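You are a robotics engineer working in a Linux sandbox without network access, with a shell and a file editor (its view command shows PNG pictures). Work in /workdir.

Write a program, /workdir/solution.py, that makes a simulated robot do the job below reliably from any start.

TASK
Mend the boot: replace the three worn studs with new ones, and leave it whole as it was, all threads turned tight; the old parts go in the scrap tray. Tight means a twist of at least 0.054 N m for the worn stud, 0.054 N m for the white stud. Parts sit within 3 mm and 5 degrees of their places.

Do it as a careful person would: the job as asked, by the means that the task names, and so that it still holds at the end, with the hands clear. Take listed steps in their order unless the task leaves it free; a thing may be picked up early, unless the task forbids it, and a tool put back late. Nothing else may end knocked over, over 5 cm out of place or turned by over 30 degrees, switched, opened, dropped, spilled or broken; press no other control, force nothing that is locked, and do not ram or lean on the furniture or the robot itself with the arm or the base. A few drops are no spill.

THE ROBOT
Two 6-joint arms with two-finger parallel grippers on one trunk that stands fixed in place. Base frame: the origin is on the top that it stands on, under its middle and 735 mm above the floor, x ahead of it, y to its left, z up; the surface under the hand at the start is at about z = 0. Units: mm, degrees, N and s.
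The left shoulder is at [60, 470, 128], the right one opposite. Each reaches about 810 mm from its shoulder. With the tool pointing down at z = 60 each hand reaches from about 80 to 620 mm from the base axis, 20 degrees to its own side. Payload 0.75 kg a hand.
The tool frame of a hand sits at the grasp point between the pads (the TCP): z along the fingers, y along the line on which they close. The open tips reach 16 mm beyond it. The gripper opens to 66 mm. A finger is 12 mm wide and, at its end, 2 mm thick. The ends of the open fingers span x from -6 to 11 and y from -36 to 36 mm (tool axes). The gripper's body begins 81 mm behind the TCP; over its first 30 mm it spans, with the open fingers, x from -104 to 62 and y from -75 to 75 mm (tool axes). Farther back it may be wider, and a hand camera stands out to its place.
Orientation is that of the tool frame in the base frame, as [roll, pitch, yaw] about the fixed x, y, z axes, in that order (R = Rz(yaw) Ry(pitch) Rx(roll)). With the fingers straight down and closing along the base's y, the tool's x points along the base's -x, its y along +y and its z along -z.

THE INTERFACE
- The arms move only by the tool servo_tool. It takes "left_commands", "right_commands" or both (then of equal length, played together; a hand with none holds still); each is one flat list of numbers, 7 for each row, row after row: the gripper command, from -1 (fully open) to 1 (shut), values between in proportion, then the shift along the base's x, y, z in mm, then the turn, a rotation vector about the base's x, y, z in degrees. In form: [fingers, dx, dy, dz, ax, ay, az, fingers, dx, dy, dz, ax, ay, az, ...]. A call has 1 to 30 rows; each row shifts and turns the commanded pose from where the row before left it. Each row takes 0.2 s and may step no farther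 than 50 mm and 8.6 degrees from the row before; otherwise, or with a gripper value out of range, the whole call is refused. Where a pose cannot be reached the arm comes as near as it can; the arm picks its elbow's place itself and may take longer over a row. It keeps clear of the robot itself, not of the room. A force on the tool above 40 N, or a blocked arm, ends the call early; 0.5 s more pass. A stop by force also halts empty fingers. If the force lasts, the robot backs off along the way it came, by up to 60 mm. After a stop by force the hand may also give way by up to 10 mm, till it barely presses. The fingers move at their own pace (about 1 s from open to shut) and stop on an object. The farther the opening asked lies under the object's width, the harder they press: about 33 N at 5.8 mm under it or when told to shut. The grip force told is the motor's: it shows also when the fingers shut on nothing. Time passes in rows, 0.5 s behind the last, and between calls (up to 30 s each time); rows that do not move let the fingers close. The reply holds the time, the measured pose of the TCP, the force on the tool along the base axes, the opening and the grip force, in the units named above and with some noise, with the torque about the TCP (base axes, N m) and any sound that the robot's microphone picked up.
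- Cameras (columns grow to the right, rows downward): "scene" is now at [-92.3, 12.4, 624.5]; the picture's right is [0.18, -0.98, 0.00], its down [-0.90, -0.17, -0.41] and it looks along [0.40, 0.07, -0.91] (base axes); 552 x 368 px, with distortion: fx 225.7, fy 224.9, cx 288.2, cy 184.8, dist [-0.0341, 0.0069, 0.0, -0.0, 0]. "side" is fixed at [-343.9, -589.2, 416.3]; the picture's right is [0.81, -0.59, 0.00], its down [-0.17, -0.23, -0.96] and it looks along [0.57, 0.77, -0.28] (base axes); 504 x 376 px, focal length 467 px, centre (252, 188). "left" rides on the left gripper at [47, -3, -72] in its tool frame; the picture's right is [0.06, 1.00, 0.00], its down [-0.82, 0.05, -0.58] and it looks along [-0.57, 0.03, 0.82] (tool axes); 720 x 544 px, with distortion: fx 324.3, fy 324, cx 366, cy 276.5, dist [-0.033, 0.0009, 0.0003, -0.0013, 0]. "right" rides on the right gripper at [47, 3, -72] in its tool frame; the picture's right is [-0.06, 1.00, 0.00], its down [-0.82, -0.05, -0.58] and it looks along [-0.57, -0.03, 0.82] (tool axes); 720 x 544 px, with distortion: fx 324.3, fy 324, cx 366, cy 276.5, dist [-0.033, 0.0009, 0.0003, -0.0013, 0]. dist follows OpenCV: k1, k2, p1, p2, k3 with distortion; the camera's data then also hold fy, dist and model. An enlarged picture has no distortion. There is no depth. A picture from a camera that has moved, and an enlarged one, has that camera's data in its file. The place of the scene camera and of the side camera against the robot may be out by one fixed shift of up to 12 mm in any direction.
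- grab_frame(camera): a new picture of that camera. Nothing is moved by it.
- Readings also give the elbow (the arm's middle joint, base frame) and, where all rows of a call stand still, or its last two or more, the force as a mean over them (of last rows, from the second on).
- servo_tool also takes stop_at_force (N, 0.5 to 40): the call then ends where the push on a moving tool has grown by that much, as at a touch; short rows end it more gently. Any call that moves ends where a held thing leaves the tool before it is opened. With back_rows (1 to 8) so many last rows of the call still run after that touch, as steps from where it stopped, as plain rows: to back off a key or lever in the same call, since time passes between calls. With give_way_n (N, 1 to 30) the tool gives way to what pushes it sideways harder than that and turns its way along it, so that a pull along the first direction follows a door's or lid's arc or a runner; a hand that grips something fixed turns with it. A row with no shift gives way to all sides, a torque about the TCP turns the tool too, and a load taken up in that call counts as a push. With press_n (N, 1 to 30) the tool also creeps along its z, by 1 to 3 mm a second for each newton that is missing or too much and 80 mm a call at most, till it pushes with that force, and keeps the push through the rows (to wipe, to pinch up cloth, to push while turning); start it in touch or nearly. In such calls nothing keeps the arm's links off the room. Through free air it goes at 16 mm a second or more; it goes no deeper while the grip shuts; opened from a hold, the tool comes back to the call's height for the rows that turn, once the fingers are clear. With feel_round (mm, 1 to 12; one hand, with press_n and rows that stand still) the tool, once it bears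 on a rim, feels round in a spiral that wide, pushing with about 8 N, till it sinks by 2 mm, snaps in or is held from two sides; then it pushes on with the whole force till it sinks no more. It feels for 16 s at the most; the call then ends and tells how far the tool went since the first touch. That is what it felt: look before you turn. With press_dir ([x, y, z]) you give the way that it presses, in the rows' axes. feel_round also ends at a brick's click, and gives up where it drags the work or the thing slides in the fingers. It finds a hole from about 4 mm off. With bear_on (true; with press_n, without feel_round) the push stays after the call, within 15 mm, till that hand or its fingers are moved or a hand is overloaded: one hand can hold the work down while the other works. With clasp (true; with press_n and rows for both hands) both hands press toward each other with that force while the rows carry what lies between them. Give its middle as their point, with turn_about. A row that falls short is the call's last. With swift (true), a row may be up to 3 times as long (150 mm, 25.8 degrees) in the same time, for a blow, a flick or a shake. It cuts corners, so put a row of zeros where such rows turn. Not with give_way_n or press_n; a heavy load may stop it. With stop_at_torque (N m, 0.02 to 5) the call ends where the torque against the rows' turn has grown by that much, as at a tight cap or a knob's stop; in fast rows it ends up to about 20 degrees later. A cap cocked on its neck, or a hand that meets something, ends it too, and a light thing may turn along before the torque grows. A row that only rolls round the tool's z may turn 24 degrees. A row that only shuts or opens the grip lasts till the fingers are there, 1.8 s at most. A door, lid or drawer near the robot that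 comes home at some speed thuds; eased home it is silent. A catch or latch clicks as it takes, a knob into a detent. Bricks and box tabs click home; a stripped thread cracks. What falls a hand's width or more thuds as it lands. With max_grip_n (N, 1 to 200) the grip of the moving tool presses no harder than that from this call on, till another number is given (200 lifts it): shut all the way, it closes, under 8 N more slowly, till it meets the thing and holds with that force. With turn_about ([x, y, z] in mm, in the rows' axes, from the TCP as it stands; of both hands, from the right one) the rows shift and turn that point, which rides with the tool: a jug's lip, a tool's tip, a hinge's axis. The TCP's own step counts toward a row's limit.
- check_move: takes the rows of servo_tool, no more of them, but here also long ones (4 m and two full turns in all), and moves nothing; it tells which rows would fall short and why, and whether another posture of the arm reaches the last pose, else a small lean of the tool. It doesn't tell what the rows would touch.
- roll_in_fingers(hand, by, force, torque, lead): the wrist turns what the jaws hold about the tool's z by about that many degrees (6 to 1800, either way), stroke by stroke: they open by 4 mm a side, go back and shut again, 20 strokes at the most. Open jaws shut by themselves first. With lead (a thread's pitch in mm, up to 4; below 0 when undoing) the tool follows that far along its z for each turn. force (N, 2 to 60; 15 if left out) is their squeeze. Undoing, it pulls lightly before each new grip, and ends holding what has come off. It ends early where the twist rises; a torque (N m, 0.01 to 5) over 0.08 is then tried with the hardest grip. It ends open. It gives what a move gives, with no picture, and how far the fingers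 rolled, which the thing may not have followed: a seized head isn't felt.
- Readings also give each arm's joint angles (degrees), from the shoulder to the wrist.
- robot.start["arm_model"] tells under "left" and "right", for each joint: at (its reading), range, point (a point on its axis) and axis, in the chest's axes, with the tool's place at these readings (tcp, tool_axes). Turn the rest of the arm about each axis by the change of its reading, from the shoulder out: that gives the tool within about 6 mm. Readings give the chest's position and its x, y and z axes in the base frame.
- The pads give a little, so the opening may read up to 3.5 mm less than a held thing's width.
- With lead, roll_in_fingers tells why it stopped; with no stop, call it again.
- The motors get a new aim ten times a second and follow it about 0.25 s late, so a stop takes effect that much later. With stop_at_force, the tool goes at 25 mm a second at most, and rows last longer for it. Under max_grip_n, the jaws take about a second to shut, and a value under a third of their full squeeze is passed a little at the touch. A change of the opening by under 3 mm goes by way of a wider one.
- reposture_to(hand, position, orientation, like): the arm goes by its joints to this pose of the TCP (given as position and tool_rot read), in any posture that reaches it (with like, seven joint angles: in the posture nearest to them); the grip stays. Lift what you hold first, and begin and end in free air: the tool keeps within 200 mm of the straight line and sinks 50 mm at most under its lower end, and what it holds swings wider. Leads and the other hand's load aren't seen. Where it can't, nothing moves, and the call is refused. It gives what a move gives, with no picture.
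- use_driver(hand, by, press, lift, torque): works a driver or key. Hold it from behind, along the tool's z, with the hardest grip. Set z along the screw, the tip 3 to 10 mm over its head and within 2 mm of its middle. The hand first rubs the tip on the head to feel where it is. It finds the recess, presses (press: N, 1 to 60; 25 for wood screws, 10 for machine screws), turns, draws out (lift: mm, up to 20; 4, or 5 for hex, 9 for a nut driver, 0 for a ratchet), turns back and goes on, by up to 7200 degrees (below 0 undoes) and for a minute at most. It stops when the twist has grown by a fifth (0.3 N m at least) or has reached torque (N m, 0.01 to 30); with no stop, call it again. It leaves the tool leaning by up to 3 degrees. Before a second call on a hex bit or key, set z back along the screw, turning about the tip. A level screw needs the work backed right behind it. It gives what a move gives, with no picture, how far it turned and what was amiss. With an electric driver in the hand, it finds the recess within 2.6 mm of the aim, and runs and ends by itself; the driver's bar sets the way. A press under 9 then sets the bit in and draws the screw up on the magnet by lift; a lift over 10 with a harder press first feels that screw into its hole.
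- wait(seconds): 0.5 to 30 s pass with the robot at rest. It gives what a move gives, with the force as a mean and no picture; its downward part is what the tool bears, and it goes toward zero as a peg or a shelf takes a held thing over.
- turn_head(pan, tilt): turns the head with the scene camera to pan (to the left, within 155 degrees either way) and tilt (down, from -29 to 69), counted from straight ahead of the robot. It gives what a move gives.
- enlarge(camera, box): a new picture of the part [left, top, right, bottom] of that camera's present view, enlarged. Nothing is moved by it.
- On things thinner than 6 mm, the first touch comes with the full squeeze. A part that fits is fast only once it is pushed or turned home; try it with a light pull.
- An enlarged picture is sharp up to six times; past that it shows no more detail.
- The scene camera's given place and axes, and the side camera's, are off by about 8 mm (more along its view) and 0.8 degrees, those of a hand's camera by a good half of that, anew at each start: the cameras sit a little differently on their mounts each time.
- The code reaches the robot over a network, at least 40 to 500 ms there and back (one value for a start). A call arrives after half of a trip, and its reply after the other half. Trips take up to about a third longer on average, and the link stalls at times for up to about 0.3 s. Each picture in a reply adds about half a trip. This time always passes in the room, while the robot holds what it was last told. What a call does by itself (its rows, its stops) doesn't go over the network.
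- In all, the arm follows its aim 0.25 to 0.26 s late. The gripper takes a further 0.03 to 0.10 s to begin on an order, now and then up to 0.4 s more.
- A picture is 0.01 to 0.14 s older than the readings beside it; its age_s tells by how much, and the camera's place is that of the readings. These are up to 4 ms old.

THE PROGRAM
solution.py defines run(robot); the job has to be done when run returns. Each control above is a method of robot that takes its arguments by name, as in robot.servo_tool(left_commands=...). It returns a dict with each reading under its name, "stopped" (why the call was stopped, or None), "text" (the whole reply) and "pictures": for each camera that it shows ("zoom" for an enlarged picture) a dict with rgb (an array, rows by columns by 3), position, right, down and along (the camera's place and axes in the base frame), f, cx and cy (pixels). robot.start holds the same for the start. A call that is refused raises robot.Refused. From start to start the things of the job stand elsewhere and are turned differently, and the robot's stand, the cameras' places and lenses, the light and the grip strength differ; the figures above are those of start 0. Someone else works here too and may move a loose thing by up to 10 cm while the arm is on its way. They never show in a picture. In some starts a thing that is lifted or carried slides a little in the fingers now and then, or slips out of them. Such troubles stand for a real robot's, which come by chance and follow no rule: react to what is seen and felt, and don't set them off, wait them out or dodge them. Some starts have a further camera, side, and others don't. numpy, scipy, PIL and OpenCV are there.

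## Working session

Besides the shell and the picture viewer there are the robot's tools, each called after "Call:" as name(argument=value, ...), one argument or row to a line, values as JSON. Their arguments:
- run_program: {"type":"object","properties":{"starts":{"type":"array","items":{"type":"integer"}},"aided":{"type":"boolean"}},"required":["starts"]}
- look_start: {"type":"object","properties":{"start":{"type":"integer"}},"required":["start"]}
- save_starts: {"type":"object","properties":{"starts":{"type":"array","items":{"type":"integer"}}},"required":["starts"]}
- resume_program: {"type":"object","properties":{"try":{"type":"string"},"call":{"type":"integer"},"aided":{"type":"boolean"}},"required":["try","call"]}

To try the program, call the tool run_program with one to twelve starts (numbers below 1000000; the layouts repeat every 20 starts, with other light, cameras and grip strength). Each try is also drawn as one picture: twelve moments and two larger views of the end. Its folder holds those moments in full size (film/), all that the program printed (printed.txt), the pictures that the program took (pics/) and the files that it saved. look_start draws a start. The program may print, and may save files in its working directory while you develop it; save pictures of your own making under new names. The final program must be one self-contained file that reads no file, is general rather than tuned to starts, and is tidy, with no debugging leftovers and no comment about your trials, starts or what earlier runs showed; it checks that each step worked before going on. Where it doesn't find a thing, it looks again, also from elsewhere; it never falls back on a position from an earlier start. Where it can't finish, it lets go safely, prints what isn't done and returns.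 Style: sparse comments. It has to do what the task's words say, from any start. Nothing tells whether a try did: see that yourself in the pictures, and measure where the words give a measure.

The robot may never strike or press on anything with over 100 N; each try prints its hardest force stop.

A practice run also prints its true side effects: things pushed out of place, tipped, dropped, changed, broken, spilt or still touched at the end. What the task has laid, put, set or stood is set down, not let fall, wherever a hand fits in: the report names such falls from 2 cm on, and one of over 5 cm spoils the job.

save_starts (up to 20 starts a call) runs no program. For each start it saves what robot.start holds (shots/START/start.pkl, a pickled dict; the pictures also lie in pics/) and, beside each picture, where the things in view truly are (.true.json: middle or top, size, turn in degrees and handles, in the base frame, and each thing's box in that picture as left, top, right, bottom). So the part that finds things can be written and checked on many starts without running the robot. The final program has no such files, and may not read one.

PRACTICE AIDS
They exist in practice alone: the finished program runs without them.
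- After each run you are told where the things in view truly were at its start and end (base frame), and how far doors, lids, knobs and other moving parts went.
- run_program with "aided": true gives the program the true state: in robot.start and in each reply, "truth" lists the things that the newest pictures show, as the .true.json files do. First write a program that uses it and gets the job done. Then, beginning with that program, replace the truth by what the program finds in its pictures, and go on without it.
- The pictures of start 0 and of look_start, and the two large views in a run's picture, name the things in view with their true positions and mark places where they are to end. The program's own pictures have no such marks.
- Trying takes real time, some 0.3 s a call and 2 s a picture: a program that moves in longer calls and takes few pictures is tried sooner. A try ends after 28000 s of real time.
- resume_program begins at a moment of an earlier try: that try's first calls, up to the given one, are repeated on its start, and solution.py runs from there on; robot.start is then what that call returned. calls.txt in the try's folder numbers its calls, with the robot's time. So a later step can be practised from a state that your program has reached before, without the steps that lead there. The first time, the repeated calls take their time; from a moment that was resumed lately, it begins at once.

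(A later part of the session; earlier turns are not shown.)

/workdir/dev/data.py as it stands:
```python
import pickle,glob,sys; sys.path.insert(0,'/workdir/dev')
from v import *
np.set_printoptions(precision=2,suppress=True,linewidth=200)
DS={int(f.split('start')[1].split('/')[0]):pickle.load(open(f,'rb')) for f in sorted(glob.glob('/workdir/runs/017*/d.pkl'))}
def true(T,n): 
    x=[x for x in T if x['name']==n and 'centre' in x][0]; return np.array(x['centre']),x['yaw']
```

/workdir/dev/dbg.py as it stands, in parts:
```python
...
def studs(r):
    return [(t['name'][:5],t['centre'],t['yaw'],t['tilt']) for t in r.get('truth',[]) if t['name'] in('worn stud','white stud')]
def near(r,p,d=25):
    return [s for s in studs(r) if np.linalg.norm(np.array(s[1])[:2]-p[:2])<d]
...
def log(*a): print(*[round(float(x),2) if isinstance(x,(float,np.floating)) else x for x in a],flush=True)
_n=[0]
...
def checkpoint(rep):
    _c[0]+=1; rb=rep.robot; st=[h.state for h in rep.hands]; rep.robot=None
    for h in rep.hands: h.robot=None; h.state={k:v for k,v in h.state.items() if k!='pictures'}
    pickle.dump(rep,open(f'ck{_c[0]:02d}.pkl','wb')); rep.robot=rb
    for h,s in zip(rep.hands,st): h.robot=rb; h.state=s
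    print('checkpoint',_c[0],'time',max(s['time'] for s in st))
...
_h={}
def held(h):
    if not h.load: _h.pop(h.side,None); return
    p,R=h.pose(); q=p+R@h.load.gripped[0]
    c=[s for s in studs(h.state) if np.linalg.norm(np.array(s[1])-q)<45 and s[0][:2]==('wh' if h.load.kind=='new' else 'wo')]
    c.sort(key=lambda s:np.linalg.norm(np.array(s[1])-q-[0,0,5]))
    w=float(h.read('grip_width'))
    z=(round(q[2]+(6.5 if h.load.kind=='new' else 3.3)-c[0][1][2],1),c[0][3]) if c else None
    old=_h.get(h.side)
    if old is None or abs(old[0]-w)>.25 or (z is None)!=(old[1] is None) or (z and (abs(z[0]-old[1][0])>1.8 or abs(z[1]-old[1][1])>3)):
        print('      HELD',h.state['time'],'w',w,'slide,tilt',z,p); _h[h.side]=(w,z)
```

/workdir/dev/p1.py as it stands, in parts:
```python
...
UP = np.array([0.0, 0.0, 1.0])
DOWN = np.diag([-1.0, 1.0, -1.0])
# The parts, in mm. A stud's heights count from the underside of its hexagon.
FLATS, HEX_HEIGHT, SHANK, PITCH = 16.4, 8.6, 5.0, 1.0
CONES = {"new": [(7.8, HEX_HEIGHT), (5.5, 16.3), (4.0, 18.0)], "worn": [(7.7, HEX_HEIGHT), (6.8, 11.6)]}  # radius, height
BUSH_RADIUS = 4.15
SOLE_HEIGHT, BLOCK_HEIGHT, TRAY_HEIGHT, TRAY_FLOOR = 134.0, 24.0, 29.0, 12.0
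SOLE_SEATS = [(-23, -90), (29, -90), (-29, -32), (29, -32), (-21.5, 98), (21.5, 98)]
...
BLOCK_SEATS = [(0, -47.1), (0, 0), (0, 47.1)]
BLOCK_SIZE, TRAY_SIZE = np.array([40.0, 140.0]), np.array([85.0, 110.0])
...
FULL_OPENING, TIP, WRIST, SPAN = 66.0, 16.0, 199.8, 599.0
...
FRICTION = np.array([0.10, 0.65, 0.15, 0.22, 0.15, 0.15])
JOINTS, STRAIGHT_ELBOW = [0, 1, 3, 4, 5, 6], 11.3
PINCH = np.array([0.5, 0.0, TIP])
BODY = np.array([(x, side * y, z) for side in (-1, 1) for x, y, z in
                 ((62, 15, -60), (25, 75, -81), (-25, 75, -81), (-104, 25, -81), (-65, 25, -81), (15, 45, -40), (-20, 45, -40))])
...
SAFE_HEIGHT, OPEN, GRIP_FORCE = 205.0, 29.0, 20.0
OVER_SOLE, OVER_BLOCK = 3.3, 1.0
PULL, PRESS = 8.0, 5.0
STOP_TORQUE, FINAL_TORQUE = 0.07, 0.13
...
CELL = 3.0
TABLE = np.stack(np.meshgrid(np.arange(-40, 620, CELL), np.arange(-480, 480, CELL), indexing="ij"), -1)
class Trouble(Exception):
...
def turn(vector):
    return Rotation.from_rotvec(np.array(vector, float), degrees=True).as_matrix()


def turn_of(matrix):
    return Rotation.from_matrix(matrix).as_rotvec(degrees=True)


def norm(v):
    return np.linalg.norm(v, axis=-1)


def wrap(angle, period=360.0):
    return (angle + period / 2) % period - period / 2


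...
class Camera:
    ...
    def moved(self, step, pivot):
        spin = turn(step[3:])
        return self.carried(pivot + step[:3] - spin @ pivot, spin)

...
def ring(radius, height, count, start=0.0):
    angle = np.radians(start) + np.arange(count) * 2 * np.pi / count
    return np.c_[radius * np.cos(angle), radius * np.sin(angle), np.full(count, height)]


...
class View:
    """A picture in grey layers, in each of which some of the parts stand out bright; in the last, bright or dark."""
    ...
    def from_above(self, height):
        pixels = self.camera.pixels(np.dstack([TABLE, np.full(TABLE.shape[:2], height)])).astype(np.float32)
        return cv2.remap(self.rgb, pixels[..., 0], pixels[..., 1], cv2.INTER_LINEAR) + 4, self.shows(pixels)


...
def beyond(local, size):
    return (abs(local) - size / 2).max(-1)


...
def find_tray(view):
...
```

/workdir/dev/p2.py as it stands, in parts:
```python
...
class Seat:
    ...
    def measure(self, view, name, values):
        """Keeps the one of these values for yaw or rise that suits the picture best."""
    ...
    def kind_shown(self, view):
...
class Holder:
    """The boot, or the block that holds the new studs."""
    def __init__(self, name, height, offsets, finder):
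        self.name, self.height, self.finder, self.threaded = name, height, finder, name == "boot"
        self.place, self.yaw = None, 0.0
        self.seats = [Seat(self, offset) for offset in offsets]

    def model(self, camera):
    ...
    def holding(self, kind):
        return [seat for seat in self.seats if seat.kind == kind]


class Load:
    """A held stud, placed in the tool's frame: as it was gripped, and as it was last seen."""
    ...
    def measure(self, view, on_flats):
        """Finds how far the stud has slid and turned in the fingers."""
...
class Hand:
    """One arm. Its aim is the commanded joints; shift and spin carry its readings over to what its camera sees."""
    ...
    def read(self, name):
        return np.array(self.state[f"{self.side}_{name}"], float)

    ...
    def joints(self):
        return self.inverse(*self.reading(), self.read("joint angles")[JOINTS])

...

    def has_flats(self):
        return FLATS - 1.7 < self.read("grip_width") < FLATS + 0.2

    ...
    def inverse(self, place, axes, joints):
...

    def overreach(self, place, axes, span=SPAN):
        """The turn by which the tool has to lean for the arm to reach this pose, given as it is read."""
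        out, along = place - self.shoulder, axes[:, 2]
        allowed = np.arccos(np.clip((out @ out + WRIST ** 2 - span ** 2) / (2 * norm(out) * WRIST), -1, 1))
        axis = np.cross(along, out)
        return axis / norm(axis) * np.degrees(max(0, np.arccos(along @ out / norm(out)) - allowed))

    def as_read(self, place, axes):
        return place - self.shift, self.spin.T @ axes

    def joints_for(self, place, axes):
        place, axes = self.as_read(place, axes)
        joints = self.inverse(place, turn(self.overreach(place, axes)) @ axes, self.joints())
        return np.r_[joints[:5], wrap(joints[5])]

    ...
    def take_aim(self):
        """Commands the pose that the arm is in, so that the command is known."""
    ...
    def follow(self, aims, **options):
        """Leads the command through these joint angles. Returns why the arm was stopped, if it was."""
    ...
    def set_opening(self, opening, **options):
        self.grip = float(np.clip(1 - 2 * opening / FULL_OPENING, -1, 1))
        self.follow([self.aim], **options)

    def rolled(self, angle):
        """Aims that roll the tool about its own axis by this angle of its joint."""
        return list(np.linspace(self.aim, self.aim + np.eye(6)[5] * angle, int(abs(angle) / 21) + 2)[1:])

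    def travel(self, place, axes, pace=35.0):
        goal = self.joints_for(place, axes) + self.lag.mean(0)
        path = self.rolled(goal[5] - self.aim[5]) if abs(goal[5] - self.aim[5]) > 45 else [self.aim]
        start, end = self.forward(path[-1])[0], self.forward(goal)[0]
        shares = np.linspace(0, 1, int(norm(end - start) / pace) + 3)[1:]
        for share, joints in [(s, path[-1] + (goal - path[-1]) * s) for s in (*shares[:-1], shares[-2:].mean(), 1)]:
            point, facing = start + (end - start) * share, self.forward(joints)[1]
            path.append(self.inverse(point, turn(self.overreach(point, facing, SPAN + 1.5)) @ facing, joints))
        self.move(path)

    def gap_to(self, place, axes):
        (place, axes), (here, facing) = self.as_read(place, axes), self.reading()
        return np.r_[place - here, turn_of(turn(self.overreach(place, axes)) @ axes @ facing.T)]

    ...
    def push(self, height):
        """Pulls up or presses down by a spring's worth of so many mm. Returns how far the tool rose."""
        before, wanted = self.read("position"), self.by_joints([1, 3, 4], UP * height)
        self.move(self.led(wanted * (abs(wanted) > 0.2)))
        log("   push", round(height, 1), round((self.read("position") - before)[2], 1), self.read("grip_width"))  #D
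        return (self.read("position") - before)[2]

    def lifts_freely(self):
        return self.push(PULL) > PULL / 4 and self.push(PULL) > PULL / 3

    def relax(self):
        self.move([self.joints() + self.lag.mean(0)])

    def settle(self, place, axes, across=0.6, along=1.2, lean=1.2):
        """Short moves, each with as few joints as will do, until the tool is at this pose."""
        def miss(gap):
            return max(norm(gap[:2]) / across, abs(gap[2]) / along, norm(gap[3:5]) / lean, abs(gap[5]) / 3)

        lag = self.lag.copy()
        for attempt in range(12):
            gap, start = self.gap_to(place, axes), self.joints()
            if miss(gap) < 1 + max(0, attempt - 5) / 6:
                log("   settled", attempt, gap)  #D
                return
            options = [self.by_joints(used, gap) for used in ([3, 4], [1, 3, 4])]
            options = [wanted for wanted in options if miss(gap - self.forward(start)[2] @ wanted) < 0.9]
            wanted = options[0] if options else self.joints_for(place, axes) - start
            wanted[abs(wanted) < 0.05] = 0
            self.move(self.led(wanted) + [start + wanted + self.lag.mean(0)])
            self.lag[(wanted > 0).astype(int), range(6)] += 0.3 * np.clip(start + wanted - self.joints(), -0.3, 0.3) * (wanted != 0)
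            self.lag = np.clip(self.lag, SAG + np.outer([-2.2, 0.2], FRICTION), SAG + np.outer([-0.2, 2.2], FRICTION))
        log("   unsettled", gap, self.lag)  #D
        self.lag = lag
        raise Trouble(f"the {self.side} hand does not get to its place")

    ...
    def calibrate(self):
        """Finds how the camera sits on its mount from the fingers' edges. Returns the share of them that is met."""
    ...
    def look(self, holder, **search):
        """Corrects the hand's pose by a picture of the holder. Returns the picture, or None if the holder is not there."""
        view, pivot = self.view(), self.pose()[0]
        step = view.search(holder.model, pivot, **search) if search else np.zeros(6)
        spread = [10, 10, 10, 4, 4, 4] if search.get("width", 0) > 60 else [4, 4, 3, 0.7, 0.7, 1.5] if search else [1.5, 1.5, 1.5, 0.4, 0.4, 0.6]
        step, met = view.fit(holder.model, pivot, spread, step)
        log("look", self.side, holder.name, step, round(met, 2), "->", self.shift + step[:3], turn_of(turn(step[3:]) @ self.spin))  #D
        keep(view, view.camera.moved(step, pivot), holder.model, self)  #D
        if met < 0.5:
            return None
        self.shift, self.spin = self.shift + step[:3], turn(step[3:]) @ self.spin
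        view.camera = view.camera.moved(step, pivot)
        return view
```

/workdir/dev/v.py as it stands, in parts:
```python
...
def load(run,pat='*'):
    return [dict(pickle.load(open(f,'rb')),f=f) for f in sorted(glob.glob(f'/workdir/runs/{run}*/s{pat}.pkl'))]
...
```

```bash
cd /workdir; for r in 014 015 016; do echo == $r; cut -c1-210 runs/${r}_start1/printed.txt | tail -28; done
```

```text
== 014
1 105.7 -0.08 0.0 15.0 [231.48   5.75 150.7 ] ([236.0, 11.0, 138.0], 140.0) []
2 96.1 -0.51 0.01 15.0 [230.58   6.65 150.8 ] ([236.0, 11.0, 138.0], 131.0) []
3 85.9 -0.34 -0.02 14.7 [230.18   7.65 150.7 ] ([236.0, 11.0, 138.0], 120.0) []
4 75.9 -0.32 0.01 14.7 [229.88   8.75 150.7 ] ([236.0, 11.0, 138.0], 111.0) []
5 66.1 -0.48 0.07 14.7 [229.78   9.65 150.7 ] ([236.0, 11.0, 138.0], 101.0) []
6 56.5 -0.9 0.09 14.7 [229.98  10.75 150.8 ] ([236.0, 11.0, 138.0], 92.0) []
7 46.3 -0.73 0.01 14.7 [229.98  11.45 150.5 ] ([236.0, 11.0, 138.0], 82.0) []
8 36.3 -0.7 0.07 14.7 [230.58  12.45 150.7 ] ([236.0, 11.0, 138.0], 72.0) []
9 26.2 -0.59 0.07 14.7 [230.98  13.15 150.8 ] ([236.0, 11.0, 138.0], 62.0) []
10 16.2 -0.63 0.08 14.7 [232.08  14.05 150.9 ] ([236.0, 10.0, 138.0], 52.0) []
11 5.9 -0.35 0.03 14.7 [232.88  14.55 150.6 ] ([236.0, 10.0, 138.0], 42.0) []
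12 -3.9 -0.54 0.04 14.7 [234.08  15.15 150.8 ] ([236.0, 10.0, 138.0], 33.0) []
13 -14.0 -0.38 0.04 14.7 [234.88  15.35 150.8 ] ([236.0, 10.0, 138.0], 23.0) []
14 -24.0 -0.42 0.04 14.7 [236.08  15.35 150.8 ] ([236.0, 10.0, 138.0], 13.0) []
15 -33.8 -0.63 0.07 14.7 [237.18  15.05 150.7 ] ([236.0, 10.0, 138.0], 3.0) []
16 -44.0 -0.37 0.03 14.7 [238.38  15.15 150.7 ] ([236.0, 10.0, 138.0], -7.0) []
17 -53.9 -0.51 0.02 14.7 [239.28  14.95 150.9 ] ([236.0, 10.0, 137.0], -17.0) []
18 -63.8 -0.64 0.06 14.7 [240.08  14.35 150.8 ] ([236.0, 10.0, 137.0], -27.0) []
19 -74.1 -0.27 0.03 14.7 [241.08  13.45 150.6 ] ([236.0, 10.0, 137.0], -38.0) []
20 -83.4 -1.03 0.15 14.7 [241.58  12.85 150.7 ] ([236.0, 10.0, 137.0], -47.0) []
21 -93.2 -1.23 0.16 15.0 [242.18  12.05 150.5 ] ([236.0, 10.0, 137.0], -57.0) []
22 -103.0 -1.43 0.2 14.7 [242.38  11.05 150.7 ] ([236.0, 10.0, 137.0], -66.0) []
23 -113.8 -0.57 0.12 12.8 [243.68   9.75 150.9 ] ([236.0, 10.0, 137.0], -67.0) []
24 -123.3 -1.09 0.17 11.2 [244.68   8.85 151.3 ] ([236.0, 11.0, 137.0], -67.0) []
25 -133.1 -1.29 0.17 10.2 [245.28   7.75 151.2 ] ([236.0, 11.0, 137.0], -67.0) []
26 -143.7 -0.74 0.09 5.1 [246.78   7.25 152.6 ] ([237.0, 13.0, 138.0], -66.0) []
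27 -153.9 -0.47 0.03 2.2 [247.08   6.35 152.7 ] ([238.0, 14.0, 137.0], -66.0) []
28 -163.9 0.0 -0.01 0.0 [247.78   5.55 153.3 ] ([238.0, 14.0, 137.0], -65.0) []
== 015
0 -29.0 -0.52 -0.02 15.4 20.7 [235.98   9.65 152.9 ] -3.0 []
1 -34.1 -0.37 0.04 15.4 20.4 [235.98   9.75 152.9 ] -9.0 []
2 -39.0 -0.53 -0.01 15.4 20.2 [235.98   9.75 152.9 ] -13.0 []
3 -43.8 -0.68 0.01 15.4 20.2 [235.88   9.75 152.9 ] -18.0 []
4 -49.1 -0.4 0.03 15.4 19.8 [235.98   9.85 152.9 ] -23.0 []
5 -54.2 -0.33 0.06 15.4 19.6 [235.88   9.85 152.8 ] -28.0 []
6 -59.3 -0.23 0.02 15.4 19.7 [235.88   9.85 152.8 ] -34.0 []
7 -63.9 -0.55 0.05 15.4 20.1 [235.88   9.95 152.8 ] -38.0 []
8 -69.0 -0.52 0.1 15.4 20.0 [235.88   9.95 152.8 ] -43.0 []
9 -73.5 -0.97 0.09 15.4 20.0 [235.88   9.95 152.8 ] -48.0 []
10 -78.9 -0.57 0.09 15.4 20.6 [235.88  10.05 152.8 ] -53.0 []
11 -83.4 -1.1 0.08 15.4 20.0 [235.88  10.05 152.8 ] -58.0 []
12 -88.5 -0.96 0.12 15.4 20.1 [235.78  10.05 152.8 ] -63.0 []
13 -93.5 -1.01 0.15 15.4 19.8 [235.78  10.15 152.8 ] -68.0 []
14 -97.5 -2.03 0.28 15.7 20.7 [235.98  10.25 152.8 ] -69.0 []
15 -102.4 -2.04 0.28 16.0 22.7 [236.78  10.45 152.7 ] -69.0 []
16 -107.7 -1.73 0.21 16.6 20.9 [237.08  10.65 152.7 ] -69.0 []
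17 -112.8 -1.72 0.23 16.6 21.8 [238.08  10.75 152.9 ] -68.0 []
18 -118.0 -1.51 0.17 17.0 19.6 [238.68  10.85 153.  ] -68.0 []
19 -123.8 -0.72 0.09 16.0 18.5 [239.68  10.15 153.1 ] -67.0 []
20 -128.6 -0.89 0.11 15.4 18.0 [240.18   9.55 153.1 ] -67.0 []
21 -133.2 -1.3 0.13 15.0 18.5 [240.48   9.15 153.3 ] -68.0 []
22 -138.4 -1.13 0.14 14.4 19.8 [240.78   8.85 153.5 ] -68.0 []
23 -143.1 -1.43 0.21 14.1 18.9 [241.08   8.45 153.6 ] -68.0 []
24 -147.9 -1.63 0.18 14.1 18.3 [241.38   7.95 153.4 ] -68.0 []
25 -154.3 -0.16 0.01 0.0 8.3 [245.98   6.35 155.6 ] -66.0 []
26 -154.3 0.0 -0.01 0.0 25.4 [246.18   6.25 155.7 ] -66.0 ['stopped in row 1 (left hand): the held thing left the tool; the commanded pose is now the measured one']
27 -158.9 -0.4 0.03 0.0 25.7 [246.18   6.15 155.8 ] -66.0 []
== 016
pace 5 lim 0.06 -83.3 0.0 -0.12 15.4 [235.48   9.85 155.3 ] -59.0 312.2 stopped in row 27 (left hand): the torque grew by the amount asked; the commanded pose is now the measured one
  hold -83.2 -0.06 -0.11 15.4 [235.48   9.85 155.3 ] -59.0 313.4 
back 100.4 -0.4 -0.02 15.4 [236.28   9.85 156.9 ] 124.0 317.2 
pace 5 lim 0.1 -93.8 0.0 -0.02 15.4 [235.88  10.15 156.5 ] -67.0 324.1 stopped in row 29 (left hand): the torque grew by the amount asked; the commanded pose is now the measured one
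  hold -93.5 -0.3 -0.01 15.4 [235.88  10.15 156.6 ] -67.0 325.3 
back 100.2 -0.2 -0.01 13.4 [236.28   9.75 160.6 ] 123.0 329.0 
pace 20 lim 0.1 75.4 0.0 0.0 0.0 [236.58  10.05 164.5 ] 116.0 330.2 stopped in row 3 (left hand): the held thing left the tool; the commanded pose is now the measured one
  hold 75.5 -0.11 -0.03 0.0 [236.18   9.55 164.6 ] 116.0 331.4 
Traceback (most recent call last):
  File "solution.py", line 12, in run
    L.set_opening(27); L.follow([L.aim-[0,6,0,0,0,0]]*3)
                       ~~~~~~~~^^^^^^^^^^^^^^^^^^^^^^^^^
  File "/workdir/dev/arm.py", line 75, in follow
    self.call("servo_tool", **{f"{self.side}_commands": rows}, **options)
    ~~~~~~~~~^^^^^^^^^^^^^^^^^^^^^^^^^^^^^^^^^^^^^^^^^^^^^^^^^^^^^^^^^^^^
  File "/workdir/dev/arm.py", line 62, in call
    self.state = getattr(self.robot, control)(**arguments)
                 ~~~~~~~~~~~~~~~~~~~~~~~~~~~~^^^^^^^^^^^^^
Refused: row 1 steps farther than a row can; nothing moved
```

```bash
cd /workdir/dev; python - <<'E'
s=open('p1.py').read()
s=s.replace("FLATS, HEX_HEIGHT, SHANK, PITCH = 16.4, 8.6, 5.0, 1.0","FLATS, HEX_HEIGHT, SHANK, THREAD, PITCH = 16.4, 8.6, 5.0, 4.6, 1.0")
s=s.replace("JOINTS, STRAIGHT_ELBOW = [0, 1, 3, 4, 5, 6], 11.3","JOINTS, STRAIGHT_ELBOW, LINK = [0, 1, 3, 4, 5, 6], 11.3, 303.0\nELBOW_ROOM = {\"left\": 65.0, \"right\": 150.0}  # a wall stands close beside the left arm")
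s+='''

def scrap_map(view, middle, yaw):
    """Places on the tray's floor, and for each whether something dark lies there."""
    rgb, seen = view.from_above(TRAY_FLOOR + 8)
    floor = (beyond((TABLE - middle[:2]) @ turn(UP * yaw)[:2, :2], TRAY_SIZE) < -11) & seen
    blue = rgb[floor][:, 2]
    return TABLE[floor], blue < 0.62 * np.percentile(blue, 70)
'''
open('p1.py','w').write(s)

s=open('p2.py').read()
a=s.index("    def overreach"); b=s.index("    def as_read")
s=s[:a]+'''    def overreach(self, place, axes, slack=0.0):
        """The turn by which the tool has to lean for the arm to neither stretch nor fold too far at this pose, as it is read."""
        level = (place - self.shoulder) * [1, 1, 0]
        level /= norm(level)
        back = np.radians(STRAIGHT_ELBOW) - np.arcsin(min(0.6, ELBOW_ROOM[self.side] / LINK / max(abs(level[1]), 0.01)))
        elbow = self.shoulder + LINK * (np.sin(back) * level + np.cos(back) * UP)
        for centre, span, way in ((self.shoulder, SPAN + slack, 1), (elbow, LINK - slack, -1)):
            out, along = place - centre, axes[:, 2]
            allowed = np.arccos(np.clip((out @ out + WRIST ** 2 - span ** 2) / (2 * norm(out) * WRIST), -1, 1))
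            excess, axis = np.arccos(along @ out / norm(out)) - allowed, np.cross(along, out)
            if excess * way > 0:
                return axis / norm(axis) * np.degrees(excess)
        return np.zeros(3)

'''+s[b:]
s=s.replace("self.overreach(point, facing, SPAN + 1.5)","self.overreach(point, facing, 1.5)")
s=s.replace('''        self.place, self.yaw = None, 0.0
''','''        self.place, self.yaw = None, 0.0
        self.frames = {}  # for each hand that has seen it: that hand's shift and spin
''')
s=s.replace('''        view.camera = view.camera.moved(step, pivot)
        return view''','''        holder.frames[self.side] = self.shift, self.spin
        view.camera = view.camera.moved(step, pivot)
        return view
''')
s=s.replace('''    def has_flats(self):''','''    def holds(self):
        return self.grip == 1 and 6 < self.read("grip_width") < 26

    def has_flats(self):''')
open('p2.py','w').write(s)
E
cat > p3.py <<'E'
from p2 import *  #D
def tool_axes(yaw, lean=0.0):
    """The tool pointing down, with the wrist leaning towards the camera's side."""
    return turn(UP * yaw) @ DOWN @ turn([0, -lean, 0])


def grasp_pose(seat, yaw, lean):
    axes = tool_axes(yaw, lean)
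    height = (OVER_SOLE if seat.holder.threaded else OVER_BLOCK) + 4 * np.sin(np.radians(abs(lean)))
    return seat.place + UP * height - axes @ PINCH, axes


def lean_needed(hand, seat):
    for lean in range(0, 40, 2):
        axes = [tool_axes(hand.bearing(seat.place) + side, lean) for side in (-35, 35)]
        if all(hand.reaches(seat.place + UP * (SHANK + OVER_SOLE) - a @ PINCH, a) for a in axes):
            break
    return lean


class Repair:
    def __init__(self, robot):
        self.robot = robot
        self.hands = [Hand(robot, "left"), Hand(robot, "right")]
        self.boot = Holder("boot", SOLE_HEIGHT, SOLE_SEATS, find_boot)
        self.block = Holder("stud block", BLOCK_HEIGHT, BLOCK_SEATS, find_block)
        self.tray, self.scrapped = None, 0
        self.fetcher = self.scrapper = self.relay = self.busy = None

    # Getting about

    def rest_place(self, hand):
        return np.array([300.0, np.sign(hand.shoulder[1]) * 440, 260])

    def rise(self, hand):
        place, axes = hand.pose()
        if place[2] < SAFE_HEIGHT - 15:
            hand.travel(np.r_[place[:2], SAFE_HEIGHT], axes, pace=25)

    def fly(self, hand, place, axes):
        if self.busy not in (None, hand):
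            self.park()
        self.busy = hand
        self.rise(hand)
        hand.travel(np.r_[place[:2], max(place[2], SAFE_HEIGHT)], axes)
        if place[2] < SAFE_HEIGHT:
            hand.travel(place, axes, pace=20)

    def park(self):
        if self.busy:
            self.fly(self.busy, self.rest_place(self.busy), DOWN)
        self.busy = None

    def clearance(self, place, axes):
        """How far the gripper's body stays from the boot."""
        body = (BODY @ axes.T + place - self.boot.place) @ turn(UP * self.boot.yaw)
        aside = np.hypot(body[:, 0], body[:, 1] - np.clip(body[:, 1], -86, 91)) - 44
        return np.maximum(aside, body[:, 2] - CONES["new"][-1][1]).min()

    def stand_over(self, hand, place, yaw, height):
        """Brings the camera upright over a place, or as near to it as the arm reaches."""
        axes = tool_axes(hand.bearing(place) + wrap(yaw - hand.bearing(place), 180))
        place = np.r_[place[:2], height] - 15 * axes[:, 0]
        aside = np.r_[0, np.sign(hand.shoulder[1]) * np.sign(norm((place - hand.shoulder)[:2]) - 400) * 10, 0]
        for _ in range(10):
            place = place + aside * (not hand.reaches(place, axes))
        self.fly(hand, place, axes)

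    # Finding things

    def prepare(self):
        for hand in self.hands:
            hand.take_aim()
            hand.set_opening(FULL_OPENING)
            for back, pitch, yaw in ((0, -15, 0), (40, -25, 35), (80, -5, -35), (0, -30, 0)):
                self.fly(hand, self.rest_place(hand) - [back, 0, 55], turn([0, pitch, 0]) @ tool_axes(yaw))
                if hand.calibrate() > 0.8:
                    break
            else:
                raise Trouble(f"the {hand.side} camera does not show the fingers")
        self.locate(self.boot, self.block)
        self.fetcher, self.scrapper = sorted(self.hands, key=lambda hand: norm(hand.shoulder - self.block.place))
        self.survey(self.fetcher, self.block)
        self.survey(self.fetcher, self.boot)
        self.survey(self.scrapper, self.boot)
        worn = self.boot.holding("worn")
        if len(worn) != WORN_STUDS or self.boot.holding(None):
            raise Trouble("the boot does not show its worn studs")
        self.spot_tray(self.scrapper)
        self.relay = min(worn, key=lambda seat: max(norm(hand.shoulder - seat.place) for hand in self.hands))

    def locate(self, *holders):
        """Finds the holders roughly with the head's camera."""
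        self.park()
        for pan, tilt in ((0, 62), (20, 52), (-20, 52), (0, 69)):
            self.robot.turn_head(pan=pan, tilt=tilt)
            view = View(Camera(self.robot.grab_frame(camera="scene")["pictures"]["scene"]))
            found = [holder.finder(view) for holder in holders]
            log("locate", np.array(found))  #D
            if all(score > 0.15 for score, *_ in found):
                for holder, (_, x, y, yaw) in zip(holders, found):
                    holder.place, holder.yaw, holder.frames = np.array([x, y, holder.height]), yaw, {}
                return
        raise Trouble(f"the {' or the '.join(holder.name for holder in holders)} is not to be seen")

    def survey(self, hand, holder):
        """Looks at the whole holder from above: where it is and what is in its seats."""
        for attempt in range(3):
            if attempt:
                self.locate(holder)
            allowed = 15 if holder.frames else 0
            self.stand_over(hand, holder.place, holder.yaw, holder.height + 120 + 20 * attempt)
            view = hand.look(holder, width=90)
            if view:
                break
        else:
            raise Trouble(f"the {hand.side} camera does not find the {holder.name}")
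        for seat in holder.seats:
            kind = seat.kind_shown(view)
            if kind != seat.kind:
                log("   KIND", holder.name, seat.offset, seat.kind, "->", kind)  #D
                seat.kind, seat.tight = kind, seat.kind == "unknown"
                seat.rise = 0.0 if seat.tight or not holder.threaded else THREAD - 0.3
                if kind:
                    seat.measure(view, "yaw", np.arange(-30, 30, 3.0))
        if norm(hand.shift[:2]) > allowed:
            holder.place, hand.shift = holder.place - hand.shift * [1, 1, 0], hand.shift * UP
            holder.frames = {hand.side: (hand.shift, hand.spin)}

    def hover(self, hand, seat, pose):
        """Comes down in steps over a seat, looking at each. The pose is a function of what has been seen."""
        if hand.side not in seat.holder.frames:
            self.survey(hand, seat.holder)
        hand.shift, hand.spin = seat.holder.frames[hand.side]
        place, axes = pose()
        self.fly(hand, place + UP * 40, axes)
        view = hand.look(seat.holder, rolls=(-3, 0, 3), rises=(0,), width=45)
        if not view:
            raise Trouble(f"the {seat.holder.name} is not where it was")
        if seat.kind_shown(view) != seat.kind:
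            raise Trouble(f"a seat of the {seat.holder.name} does not hold what it should")
        if seat.kind:
            seat.measure(view, "yaw", seat.yaw + np.arange(-30, 30, 2.0))
        place, axes = pose()
        hand.settle(place + UP * 18, axes, 2, 3, 2)
        self.watch(hand, seat.holder)

    def watch(self, hand, holder):
        view = hand.look(holder) or hand.look(holder, rolls=(-3, 0, 3), rises=(0,), width=30)
        if not view:
            raise Trouble(f"the {holder.name} is not where it was")
        return view

    def spot_tray(self, hand):
        """Finds the tray from above, and the studs in it. Returns how many there seem to be."""
        ways = [(0, 220), (130, 60), (110, 240), (-110, 200), (130, -120), (0, 330), (-120, 0)]
        places = [self.boot.place + [x, y * np.sign(hand.shoulder[1]), 0] for x, y in ways]
        places = [np.r_[np.clip(p[0], 110, 450), p[1:]] for p in places]
        if self.tray:
            places.insert(0, self.tray[0])
        for _ in range(len(places) + 3):
            if not places:
                break
            place = places.pop(0)
            self.stand_over(hand, place, 0, 240)
            view = hand.view()
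            score, x, y, yaw = find_tray(view)
            log("tray", score, x, y, yaw, true_tray(hand))  #D
            if score > 0.4 and norm(place[:2] - [x, y]) < 70:
                middle = np.array([x, y, 0.0])
                floor, taken = scrap_map(view, middle, yaw)
                self.tray = middle, yaw, floor[taken]
                log("   scrap area", taken.sum() * CELL ** 2, len(floor))  #D
                return taken.sum() * CELL ** 2 / STUD_AREA
            if score > 0.2 and norm(place[:2] - [x, y]) > 20:
                places.insert(0, np.array([x, y, 0.0]))
        raise Trouble("the scrap tray is not to be seen")

    # Working on a stud. Way is 1 to undo and -1 to do up; roll is the tool's yaw from its bearing.

    def roll(self, hand, seat):
        return wrap(hand.yaw() - hand.bearing(seat.place))

    def room(self, hand, seat, way):
        """By how much the hand can still turn this way."""
        return (30 if lean_needed(hand, seat) else 150) - way * self.roll(hand, seat)

    def close_on(self, hand, seat, pose):
        for _ in range(4):
            hand.settle(*pose(), 1.5, 1.8)
            seat.measure(self.watch(hand, seat.holder), "yaw", seat.yaw + np.arange(-8, 9, 2.0))
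            hand.settle(*pose(), 0.8, 1.2)
            hand.set_opening(0, max_grip_n=GRIP_FORCE)
            log("closed", hand.read("grip_width"), hand.read("grip_force"), hand.gap_to(*pose()), seat.yaw, seat.rise, near(hand.state, seat.place))  #D
            if hand.has_flats() and norm(hand.gap_to(*pose())[:2]) < 2.5:
                place, axes = hand.pose()
                hand.load = Load(seat.kind, axes.T @ (seat.place + UP * seat.rise - place), axes.T @ UP)
                return
            hand.set_opening(OPEN)
            seat.measure(self.watch(hand, seat.holder), "yaw", seat.yaw + np.arange(-30, 30, 2.0))
        raise Trouble("the fingers do not get hold of a stud")

    def stroke(self, hand, seat, angle, **options):
        """Turns the hand about the seat's axis, and the stud with it if it is gripped."""
        (place, axes), before, roll = hand.pose(), hand.joints(), self.roll(hand, seat)
        if axes[2, 2] < -np.cos(np.radians(3)) and not lean_needed(hand, seat):
            aims = hand.rolled(angle * np.sign(hand.axes[5] @ -hand.home_pose[1][:, 2]))
        else:
            spins = [turn(UP * a) for a in np.linspace(0, angle, int(abs(angle) / 6) + 2)]
            path = np.array([hand.joints_for(seat.place + spin @ (place - seat.place), spin @ axes) for spin in spins])
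            press = np.eye(6)[1] * max(0, hand.aim[1] - before[1] - hand.lag[1, 1])
            aims = list(path[1:] + np.where(np.diff(path, axis=0) > 0, hand.lag[1], hand.lag[0]) + press)
        stopped = hand.follow(aims + aims[-1:] * (len(aims) == 1), **options)
        if hand.holds():
            seat.yaw = wrap(hand.yaw() + hand.load.yaw - seat.holder.yaw, 60)
            seat.rise = float(np.clip(seat.rise + (self.roll(hand, seat) - roll) / 360 * PITCH, 0, SHANK))
        log("stroke", round(self.roll(hand, seat) - roll), seat.rise, hand.read("grip_width"), round(hand.twist(), 2), hand.pose()[0] + hand.pose()[1] @ PINCH - seat.place, hand.state["time"], near(hand.state, seat.place))  #D
        return stopped

    def regrip(self, hand, seat, way):
        """Grips the stud with the wrist wound back, so that it has room to turn this way."""
        lean = lean_needed(hand, seat)
        start = hand.bearing(seat.place) - way * (25 if lean else 130)

        def pose():
            return grasp_pose(seat, start + wrap(seat.holder.yaw + seat.yaw - start, 60), lean)

        start += wrap(seat.holder.yaw + seat.yaw - start, 60)
        if hand.grip == 1:
            hand.let_go()
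        if self.busy is not hand or norm(hand.pose()[0] - seat.place) > 40:
            hand.set_opening(OPEN)
            self.hover(hand, seat, pose)
        else:
            self.stroke(hand, seat, start - hand.bearing(seat.place) - self.roll(hand, seat))
        self.close_on(hand, seat, pose)

    def take_up(self, hand, seat):
        seat.kind = None
        place, axes = hand.pose()
        hand.travel(place + UP * 15, axes, pace=6)
        self.check_load(hand)

    def check_load(self, hand):
        if not hand.holds():
            raise Trouble("a stud has slipped from the fingers")

    def loosen(self, hand, seat):
        """Undoes all but the end of the thread."""
        for _ in range(10):
            self.regrip(hand, seat, 1)
            seat.tight = False
            self.stroke(hand, seat, min(self.room(hand, seat, 1), (THREAD - 0.35 - seat.rise) / PITCH * 360))
            if seat.rise > THREAD - 0.6:
                return hand.let_go()
        raise Trouble("a stud does not turn")

    def unscrew(self, hand, seat):
        for _ in range(40 if lean_needed(hand, seat) else 12):
            self.regrip(hand, seat, 1)
            seat.tight = False
            self.stroke(hand, seat, self.room(hand, seat, 1))
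            if seat.rise > THREAD - 0.3 and hand.has_flats() and hand.lifts_freely():
                return self.take_up(hand, seat)
        raise Trouble("a stud does not come out")

    def fetch(self, hand, lean):
        """Takes a new stud from the block, with the gripper's body clear of the boot."""
        self.rise(hand)
        hand.set_opening(OPEN)
        self.survey(hand, self.block)
        options = []
        for seat in self.block.holding("new"):
            bearing = hand.bearing(seat.place)
            for sixth in range(6):
                roll = wrap(self.block.yaw + seat.yaw + 60 * sixth - bearing)
                for extra in range(0, 30, 5):
                    pose = grasp_pose(seat, bearing + roll, lean + extra)
                    room = self.clearance(*pose)
                    if abs(roll) < 160 and room > 9 and hand.reaches(*pose):
                        options.append((extra + abs(roll) / 100 - min(room, 30) / 10, seat, bearing + roll, lean + extra))
        if not options:
            raise Trouble("no new stud can be had from the block")
        _, seat, yaw, lean = min(options, key=lambda option: option[0])

        def pose():
            return grasp_pose(seat, yaw + wrap(self.block.yaw + seat.yaw - yaw, 60), lean)

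        log("fetch", seat.offset, yaw, lean, self.clearance(*pose()))  #D
        self.hover(hand, seat, pose)
        self.close_on(hand, seat, pose)
        hand.push(PULL)
        self.take_up(hand, seat)

    def start_thread(self, hand, seat):
        """Sets the held stud on the seat and turns it in until it holds against a pull."""
        slanted = abs(hand.load.axes[0, 2]) > np.sin(np.radians(3)) or lean_needed(hand, seat)
        start, angle = (35, 70) if slanted else (60, 150)

        def pose(height=SHANK, aside=np.zeros(3)):
            tool = turn(UP * (hand.bearing(seat.place) + start)) @ hand.load.axes.T
            return seat.place + aside + UP * height - tool @ hand.load.place, tool

        self.hover(hand, seat, pose)
        for aside in (np.zeros(3), np.zeros(3), *ring(1.0, 0, 4), *ring(1.8, 0, 6, 30)):
            hand.settle(*pose(SHANK + 6, aside), 1.2, 2)
            self.watch(hand, self.boot)
            self.check_load(hand)
            hand.settle(*pose(SHANK + 3.5, aside), 0.5, 1.5)
            hand.push(hand.gap_to(*pose(SHANK - PRESS))[2])
            gap = hand.gap_to(*pose(SHANK, aside))
            if gap[2] < -1:
                hand.push(gap[2] - PRESS)
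            log("pressed", hand.gap_to(*pose(SHANK, aside)), near(hand.state, seat.place))  #D
            seat.rise = THREAD
            self.stroke(hand, seat, -angle)
            self.check_load(hand)
            if not hand.lifts_freely():
                seat.kind, seat.tight = hand.load.kind, False
                return hand.let_go()
            hand.travel(*pose(SHANK + 12), pace=6)
        raise Trouble("a stud does not find its thread")

    def tighten(self, hand, seat):
        """Runs the stud down in long strokes, then feels it home in small steps."""
        idle = []
        for _ in range(45 if lean_needed(hand, seat) else 15):
            self.regrip(hand, seat, -1)
            room, free = self.room(hand, seat, -1), seat.rise / PITCH * 360 - 45
            if free > 5:
                if not self.stroke(hand, seat, -min(room, free), stop_at_torque=STOP_TORQUE):
                    idle.append(hand.twist())
                    if free > room:
                        continue
            if self.snug(hand, seat, np.median(idle + [0.01])):
                seat.tight, seat.rise = True, 0.0
                return hand.let_go(relax=False)
        raise Trouble("a stud does not get tight")

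    def snug(self, hand, seat, idle):
        """Turns on in small steps until the twist is safely over what is asked. Returns whether it got there."""
        last = 0.0
        for _ in range(int(self.room(hand, seat, -1) + 15) // 3):
            if not hand.has_flats() or self.stroke(hand, seat, -1.5 if last > FINAL_TORQUE else -3):
                break
            twist = hand.twist() - idle
            if min(twist, last) > FINAL_TORQUE or twist > 1.6 * FINAL_TORQUE:
                return True
            last = twist
        return False

    def scrap_pose(self, hand):
        """Where to set the held stud down: on a free spot of the tray, with the gripper's body clear of things."""
        middle, yaw, taken = self.tray
        options = []
        for offset in [(across, along) for across in (-12, 0, 12) for along in (-24, -12, 0, 12, 24)]:
            spot = middle + turn(UP * yaw) @ [*offset, TRAY_FLOOR + SHANK + 8]
            free = min(norm(taken - spot[:2]).min(initial=99), 18)
            for roll in range(-90, 91, 15):
                axes = tool_axes(hand.bearing(spot) + roll)
                axes = turn(hand.overreach(*hand.as_read(spot + UP * TIP, axes))) @ axes
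                pose = spot - axes @ hand.load.place, axes
                ahead = (BODY @ axes.T + pose[0])[:, 0].max() - self.boot.place[0] - 150
                cost = abs(roll) / 60 - free + max(0, 30 - self.clearance(*pose)) + max(0, ahead) / 10
                options.append((cost - min(norm(offset), 20) / 10, pose))
        return min(options, key=lambda option: option[0])[1]

    def scrap(self, hand):
        for _ in range(4):
            place, axes = self.scrap_pose(hand)
            log("scrap", place, self.clearance(place, axes), turn_of(axes @ DOWN))  #D
            self.fly(hand, place + UP * 70, axes)
            self.check_load(hand)
            view = hand.view()
            score, x, y, _ = find_tray(view)
            log("   near tray", score, x, y, self.tray[0], true_tray(hand))  #D
            keep_tray(view)  #D
            if score > 0.15 and norm(self.tray[0][:2] - [x, y]) < 12:
                break
            self.spot_tray(hand)
        hand.travel(place + UP * 12, axes, pace=12)
        hand.settle(place, axes, 3, 3, 4)
        hand.push(hand.gap_to(place, axes)[2] - 9)
        self.check_load(hand)
        hand.let_go(OPEN - 4, relax=False)
        self.scrapped += 1
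        self.spot_tray(hand)

    # The job

    def suits(self, hand, seat):
        """Whether this hand had better work on the seat itself than by way of the seat that both hands reach."""
        return lean_needed(hand, seat) <= max(lean_needed(h, self.relay) for h in self.hands) + 8

    def best_hand(self, seat):
        return min(self.hands, key=lambda hand: (lean_needed(hand, seat), hand is not self.busy))

    def take_out(self, hand, seat):
        if seat.rise < THREAD - 0.8 and lean_needed(hand, seat) and not lean_needed(self.best_hand(seat), seat):
            self.loosen(self.best_hand(seat), seat)
        self.unscrew(hand, seat)

    def advance(self):
        """Does the next step that the state of things calls for. Returns False when none is left."""
        worn, empty = (sorted(self.boot.holding(kind), key=lambda seat: seat is not self.relay) for kind in ("worn", None))
        loose = [seat for seat in self.boot.holding("new") if not seat.tight]
        carrier = next((hand for hand in self.hands if hand.load), None)
        log("\n== step", carrier and (carrier.side, carrier.load.kind), [(s.kind, s.tight) for s in self.boot.seats])  #D
        if carrier is self.scrapper and carrier.load.kind == "worn":
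            self.scrap(carrier)
        elif carrier:
            direct = carrier.load.kind == "new" and (carrier is not self.fetcher or self.suits(carrier, empty[-1]))
            self.start_thread(carrier, empty[-1] if direct else empty[0])
        elif worn:
            self.take_out(self.scrapper if self.suits(self.scrapper, worn[0]) else self.fetcher, worn[0])
        elif self.relay in loose and empty:
            self.take_out(self.scrapper, self.relay)
        elif loose:
            self.tighten(self.best_hand(loose[0]), loose[0])
        elif empty:
            self.fetch(self.fetcher, lean_needed(self.fetcher, empty[-1] if self.suits(self.fetcher, empty[-1]) else self.relay))
        else:
            return False
        return True

    def withdraw(self):
        """Lifts the busy hand clear. It keeps a stud only if that comes away freely."""
        hand = self.busy
        if hand:
            hand.take_aim()
            if hand.grip == 1 and not (hand.load and hand.holds() and hand.lifts_freely() and hand.holds()):
                hand.let_go()
            self.rise(hand)

    def recover(self):
        self.withdraw()
        if self.relay:
            self.survey(self.busy or self.scrapper, self.boot)

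    def work(self):
        if not self.relay:
            self.prepare()
        while self.advance():
            checkpoint(self)  #D
        self.survey(self.busy, self.boot)
        if self.advance():
            raise Trouble("the boot is not whole")
        self.park()


def run(robot):
    repair = Repair(robot)
    for attempt in range(6):
        try:
            if attempt:
                repair.recover()
            return repair.work()
        except (Trouble, robot.Refused) as trouble:
            print("TROUBLE:", trouble)
            trace(repair)  #D
    print("NOT DONE")
E
python - <<'E'
s=open('p1.py').read()
s=s.replace("BUSH_RADIUS = 4.15","BUSH_RADIUS, STUD_AREA, WORN_STUDS = 4.15, 260.0, 3")
open('p1.py','w').write(s)
s=open('p2.py').read()
s=s.replace('''    def joints_for(self''','''    def reaches(self, place, axes):
        return not self.overreach(*self.as_read(place, axes)).any()

    def joints_for(self''')
s=s.replace('''    def settle(self''','''    def let_go(self, opening=OPEN, relax=True):
        if relax:
            self.relax()
        self.load = None
        self.set_opening(opening)

    def settle(self''')
open('p2.py','w').write(s)
s=open('dbg.py').read()
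s=s.replace("    if not h.load: _h.pop(h.side,None); return","    if not h.load: _h.pop(h.side,None); return\n    if h.pose()[0][2]<160 and h.pose()[0][2]>140 and h.side not in _h: return")
s+='''
def true_tray(h): return [(t['centre'],t['yaw']) for t in h.state.get('truth',[]) if t['name']=='scrap tray' and 'centre' in t]
def keep_tray(view):
    import cv2
    _n[0]+=1; cv2.imwrite(f'v{_n[0]:03d}.jpg',view.camera.picture['rgb'][...,::-1]); print('      pic',_n[0])
def trace(rep):
    import traceback
    print('     ',' > '.join(f'{f.name}:{f.lineno}' for f in traceback.extract_tb(__import__('sys').exc_info()[2])))
    h=rep.busy or rep.hands[0]; print('      at',h.state['time'],h.pose()[0],studs(h.state)); checkpoint(rep)
'''
open('dbg.py','w').write(s)
E
cat > t7.py <<'E'
from t4 import *
rep=pickle.load(open('/workdir/runs/021_start0/ck03.pkl','rb')); H=rep.hands[0]; H.shift*=0; H.spin=np.eye(3)
for p in((157,320,204),(168,297,240),(162,275,205),(162,275,110),(162,275,40),(155,322,40),(157,298,40),(300,440,260),(300,440,205),(135,140,205),(172,200,240),(220,440,205)):
    p=np.array(p,float); t=H.overreach(p,DOWN); q=H.inverse(p,turn(t)@DOWN,H.home.copy()); print(p,t,q, round(300*np.sin(np.radians(-q[1]))*np.sin(np.radians(q[0]))))
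a=Load('new',np.array([0,0,17.]),DOWN.T@UP); print(a.axes, turn(UP*30)@a.axes.T-tool_axes(30))
print(turn(UP*210)@np.diag([-1,-1,1.])@a.axes.T-tool_axes(30))
E
python t7.py
```

```text
[157. 320. 204.] [25.53 16.51  0.  ] [ 57.1  -14.01 115.02   0.03 109.42  57.08] 61
[168. 297. 240.] [20.39 12.73  0.  ] [ 58.02 -13.95 106.09   0.04 111.93  57.99] 61
[162. 275. 205.] [17.21  9.    0.  ] [ 62.38 -13.26 110.99   0.04 101.71  62.35] 61
[162. 275. 110.] [10.65  5.57  0.  ] [ 62.38 -13.02 128.36   0.04  76.7   62.33] 60
[162. 275.  40.] [0.25 0.13 0.  ] [ 62.38 -12.7  143.     0.05  50.01  62.31] 58
[155. 322.  40.] [9.31 5.97 0.  ] [ 57.29 -13.41 144.61   0.04  59.88  57.24] 59
[157. 298.  40.] [5.36 3.02 0.  ] [ 60.57 -12.93 143.51   0.05  55.6   60.51] 58
[300. 440. 260.] [0. 0. 0.] [  7.11 -21.88 105.93   0.01  95.99   7.07] 14
[300. 440. 205.] [0. 0. 0.] [  7.11 -22.01 116.55   0.01  85.5    7.07] 14
[135. 140. 205.] [0. 0. 0.] [77.19 -3.81 98.9   0.05 84.92 77.15] 19
[172. 200. 240.] [0. 0. 0.] [ 67.46 -12.68 101.54   0.04  91.15  67.43] 61
[220. 440. 205.] [0.5  2.69 0.  ] [ 10.6  -35.91 126.18   0.01  92.5   10.56] 32
[[-1.  0.  0.]
 [ 0.  1.  0.]
 [ 0.  0. -1.]] [[0. 0. 0.]
 [0. 0. 0.]
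 [0. 0. 0.]]
[[ 0. -0.  0.]
 [-0.  0.  0.]
 [ 0.  0. -0.]]
```

```bash
cd /workdir/dev; python - <<'E'
s=open('p3.py').read()
s=s.replace('''        if self.busy is not hand or norm(hand.pose()[0] - seat.place) > 40:
''','''        place, axes = hand.pose()
        if norm(place - seat.place) > 40 or abs(np.degrees(np.arccos(-axes[2, 2])) - lean) > 5:
''')
s=s.replace("np.arccos(-axes[2, 2])","np.arccos(min(1, -axes[2, 2]))")
open('p3.py','w').write(s)
E
cd ..; python -m pyflakes dev/p1.py 2>&1 | head; python -c "import solution"
```

```text
python3.13: No module named pyflakes
```

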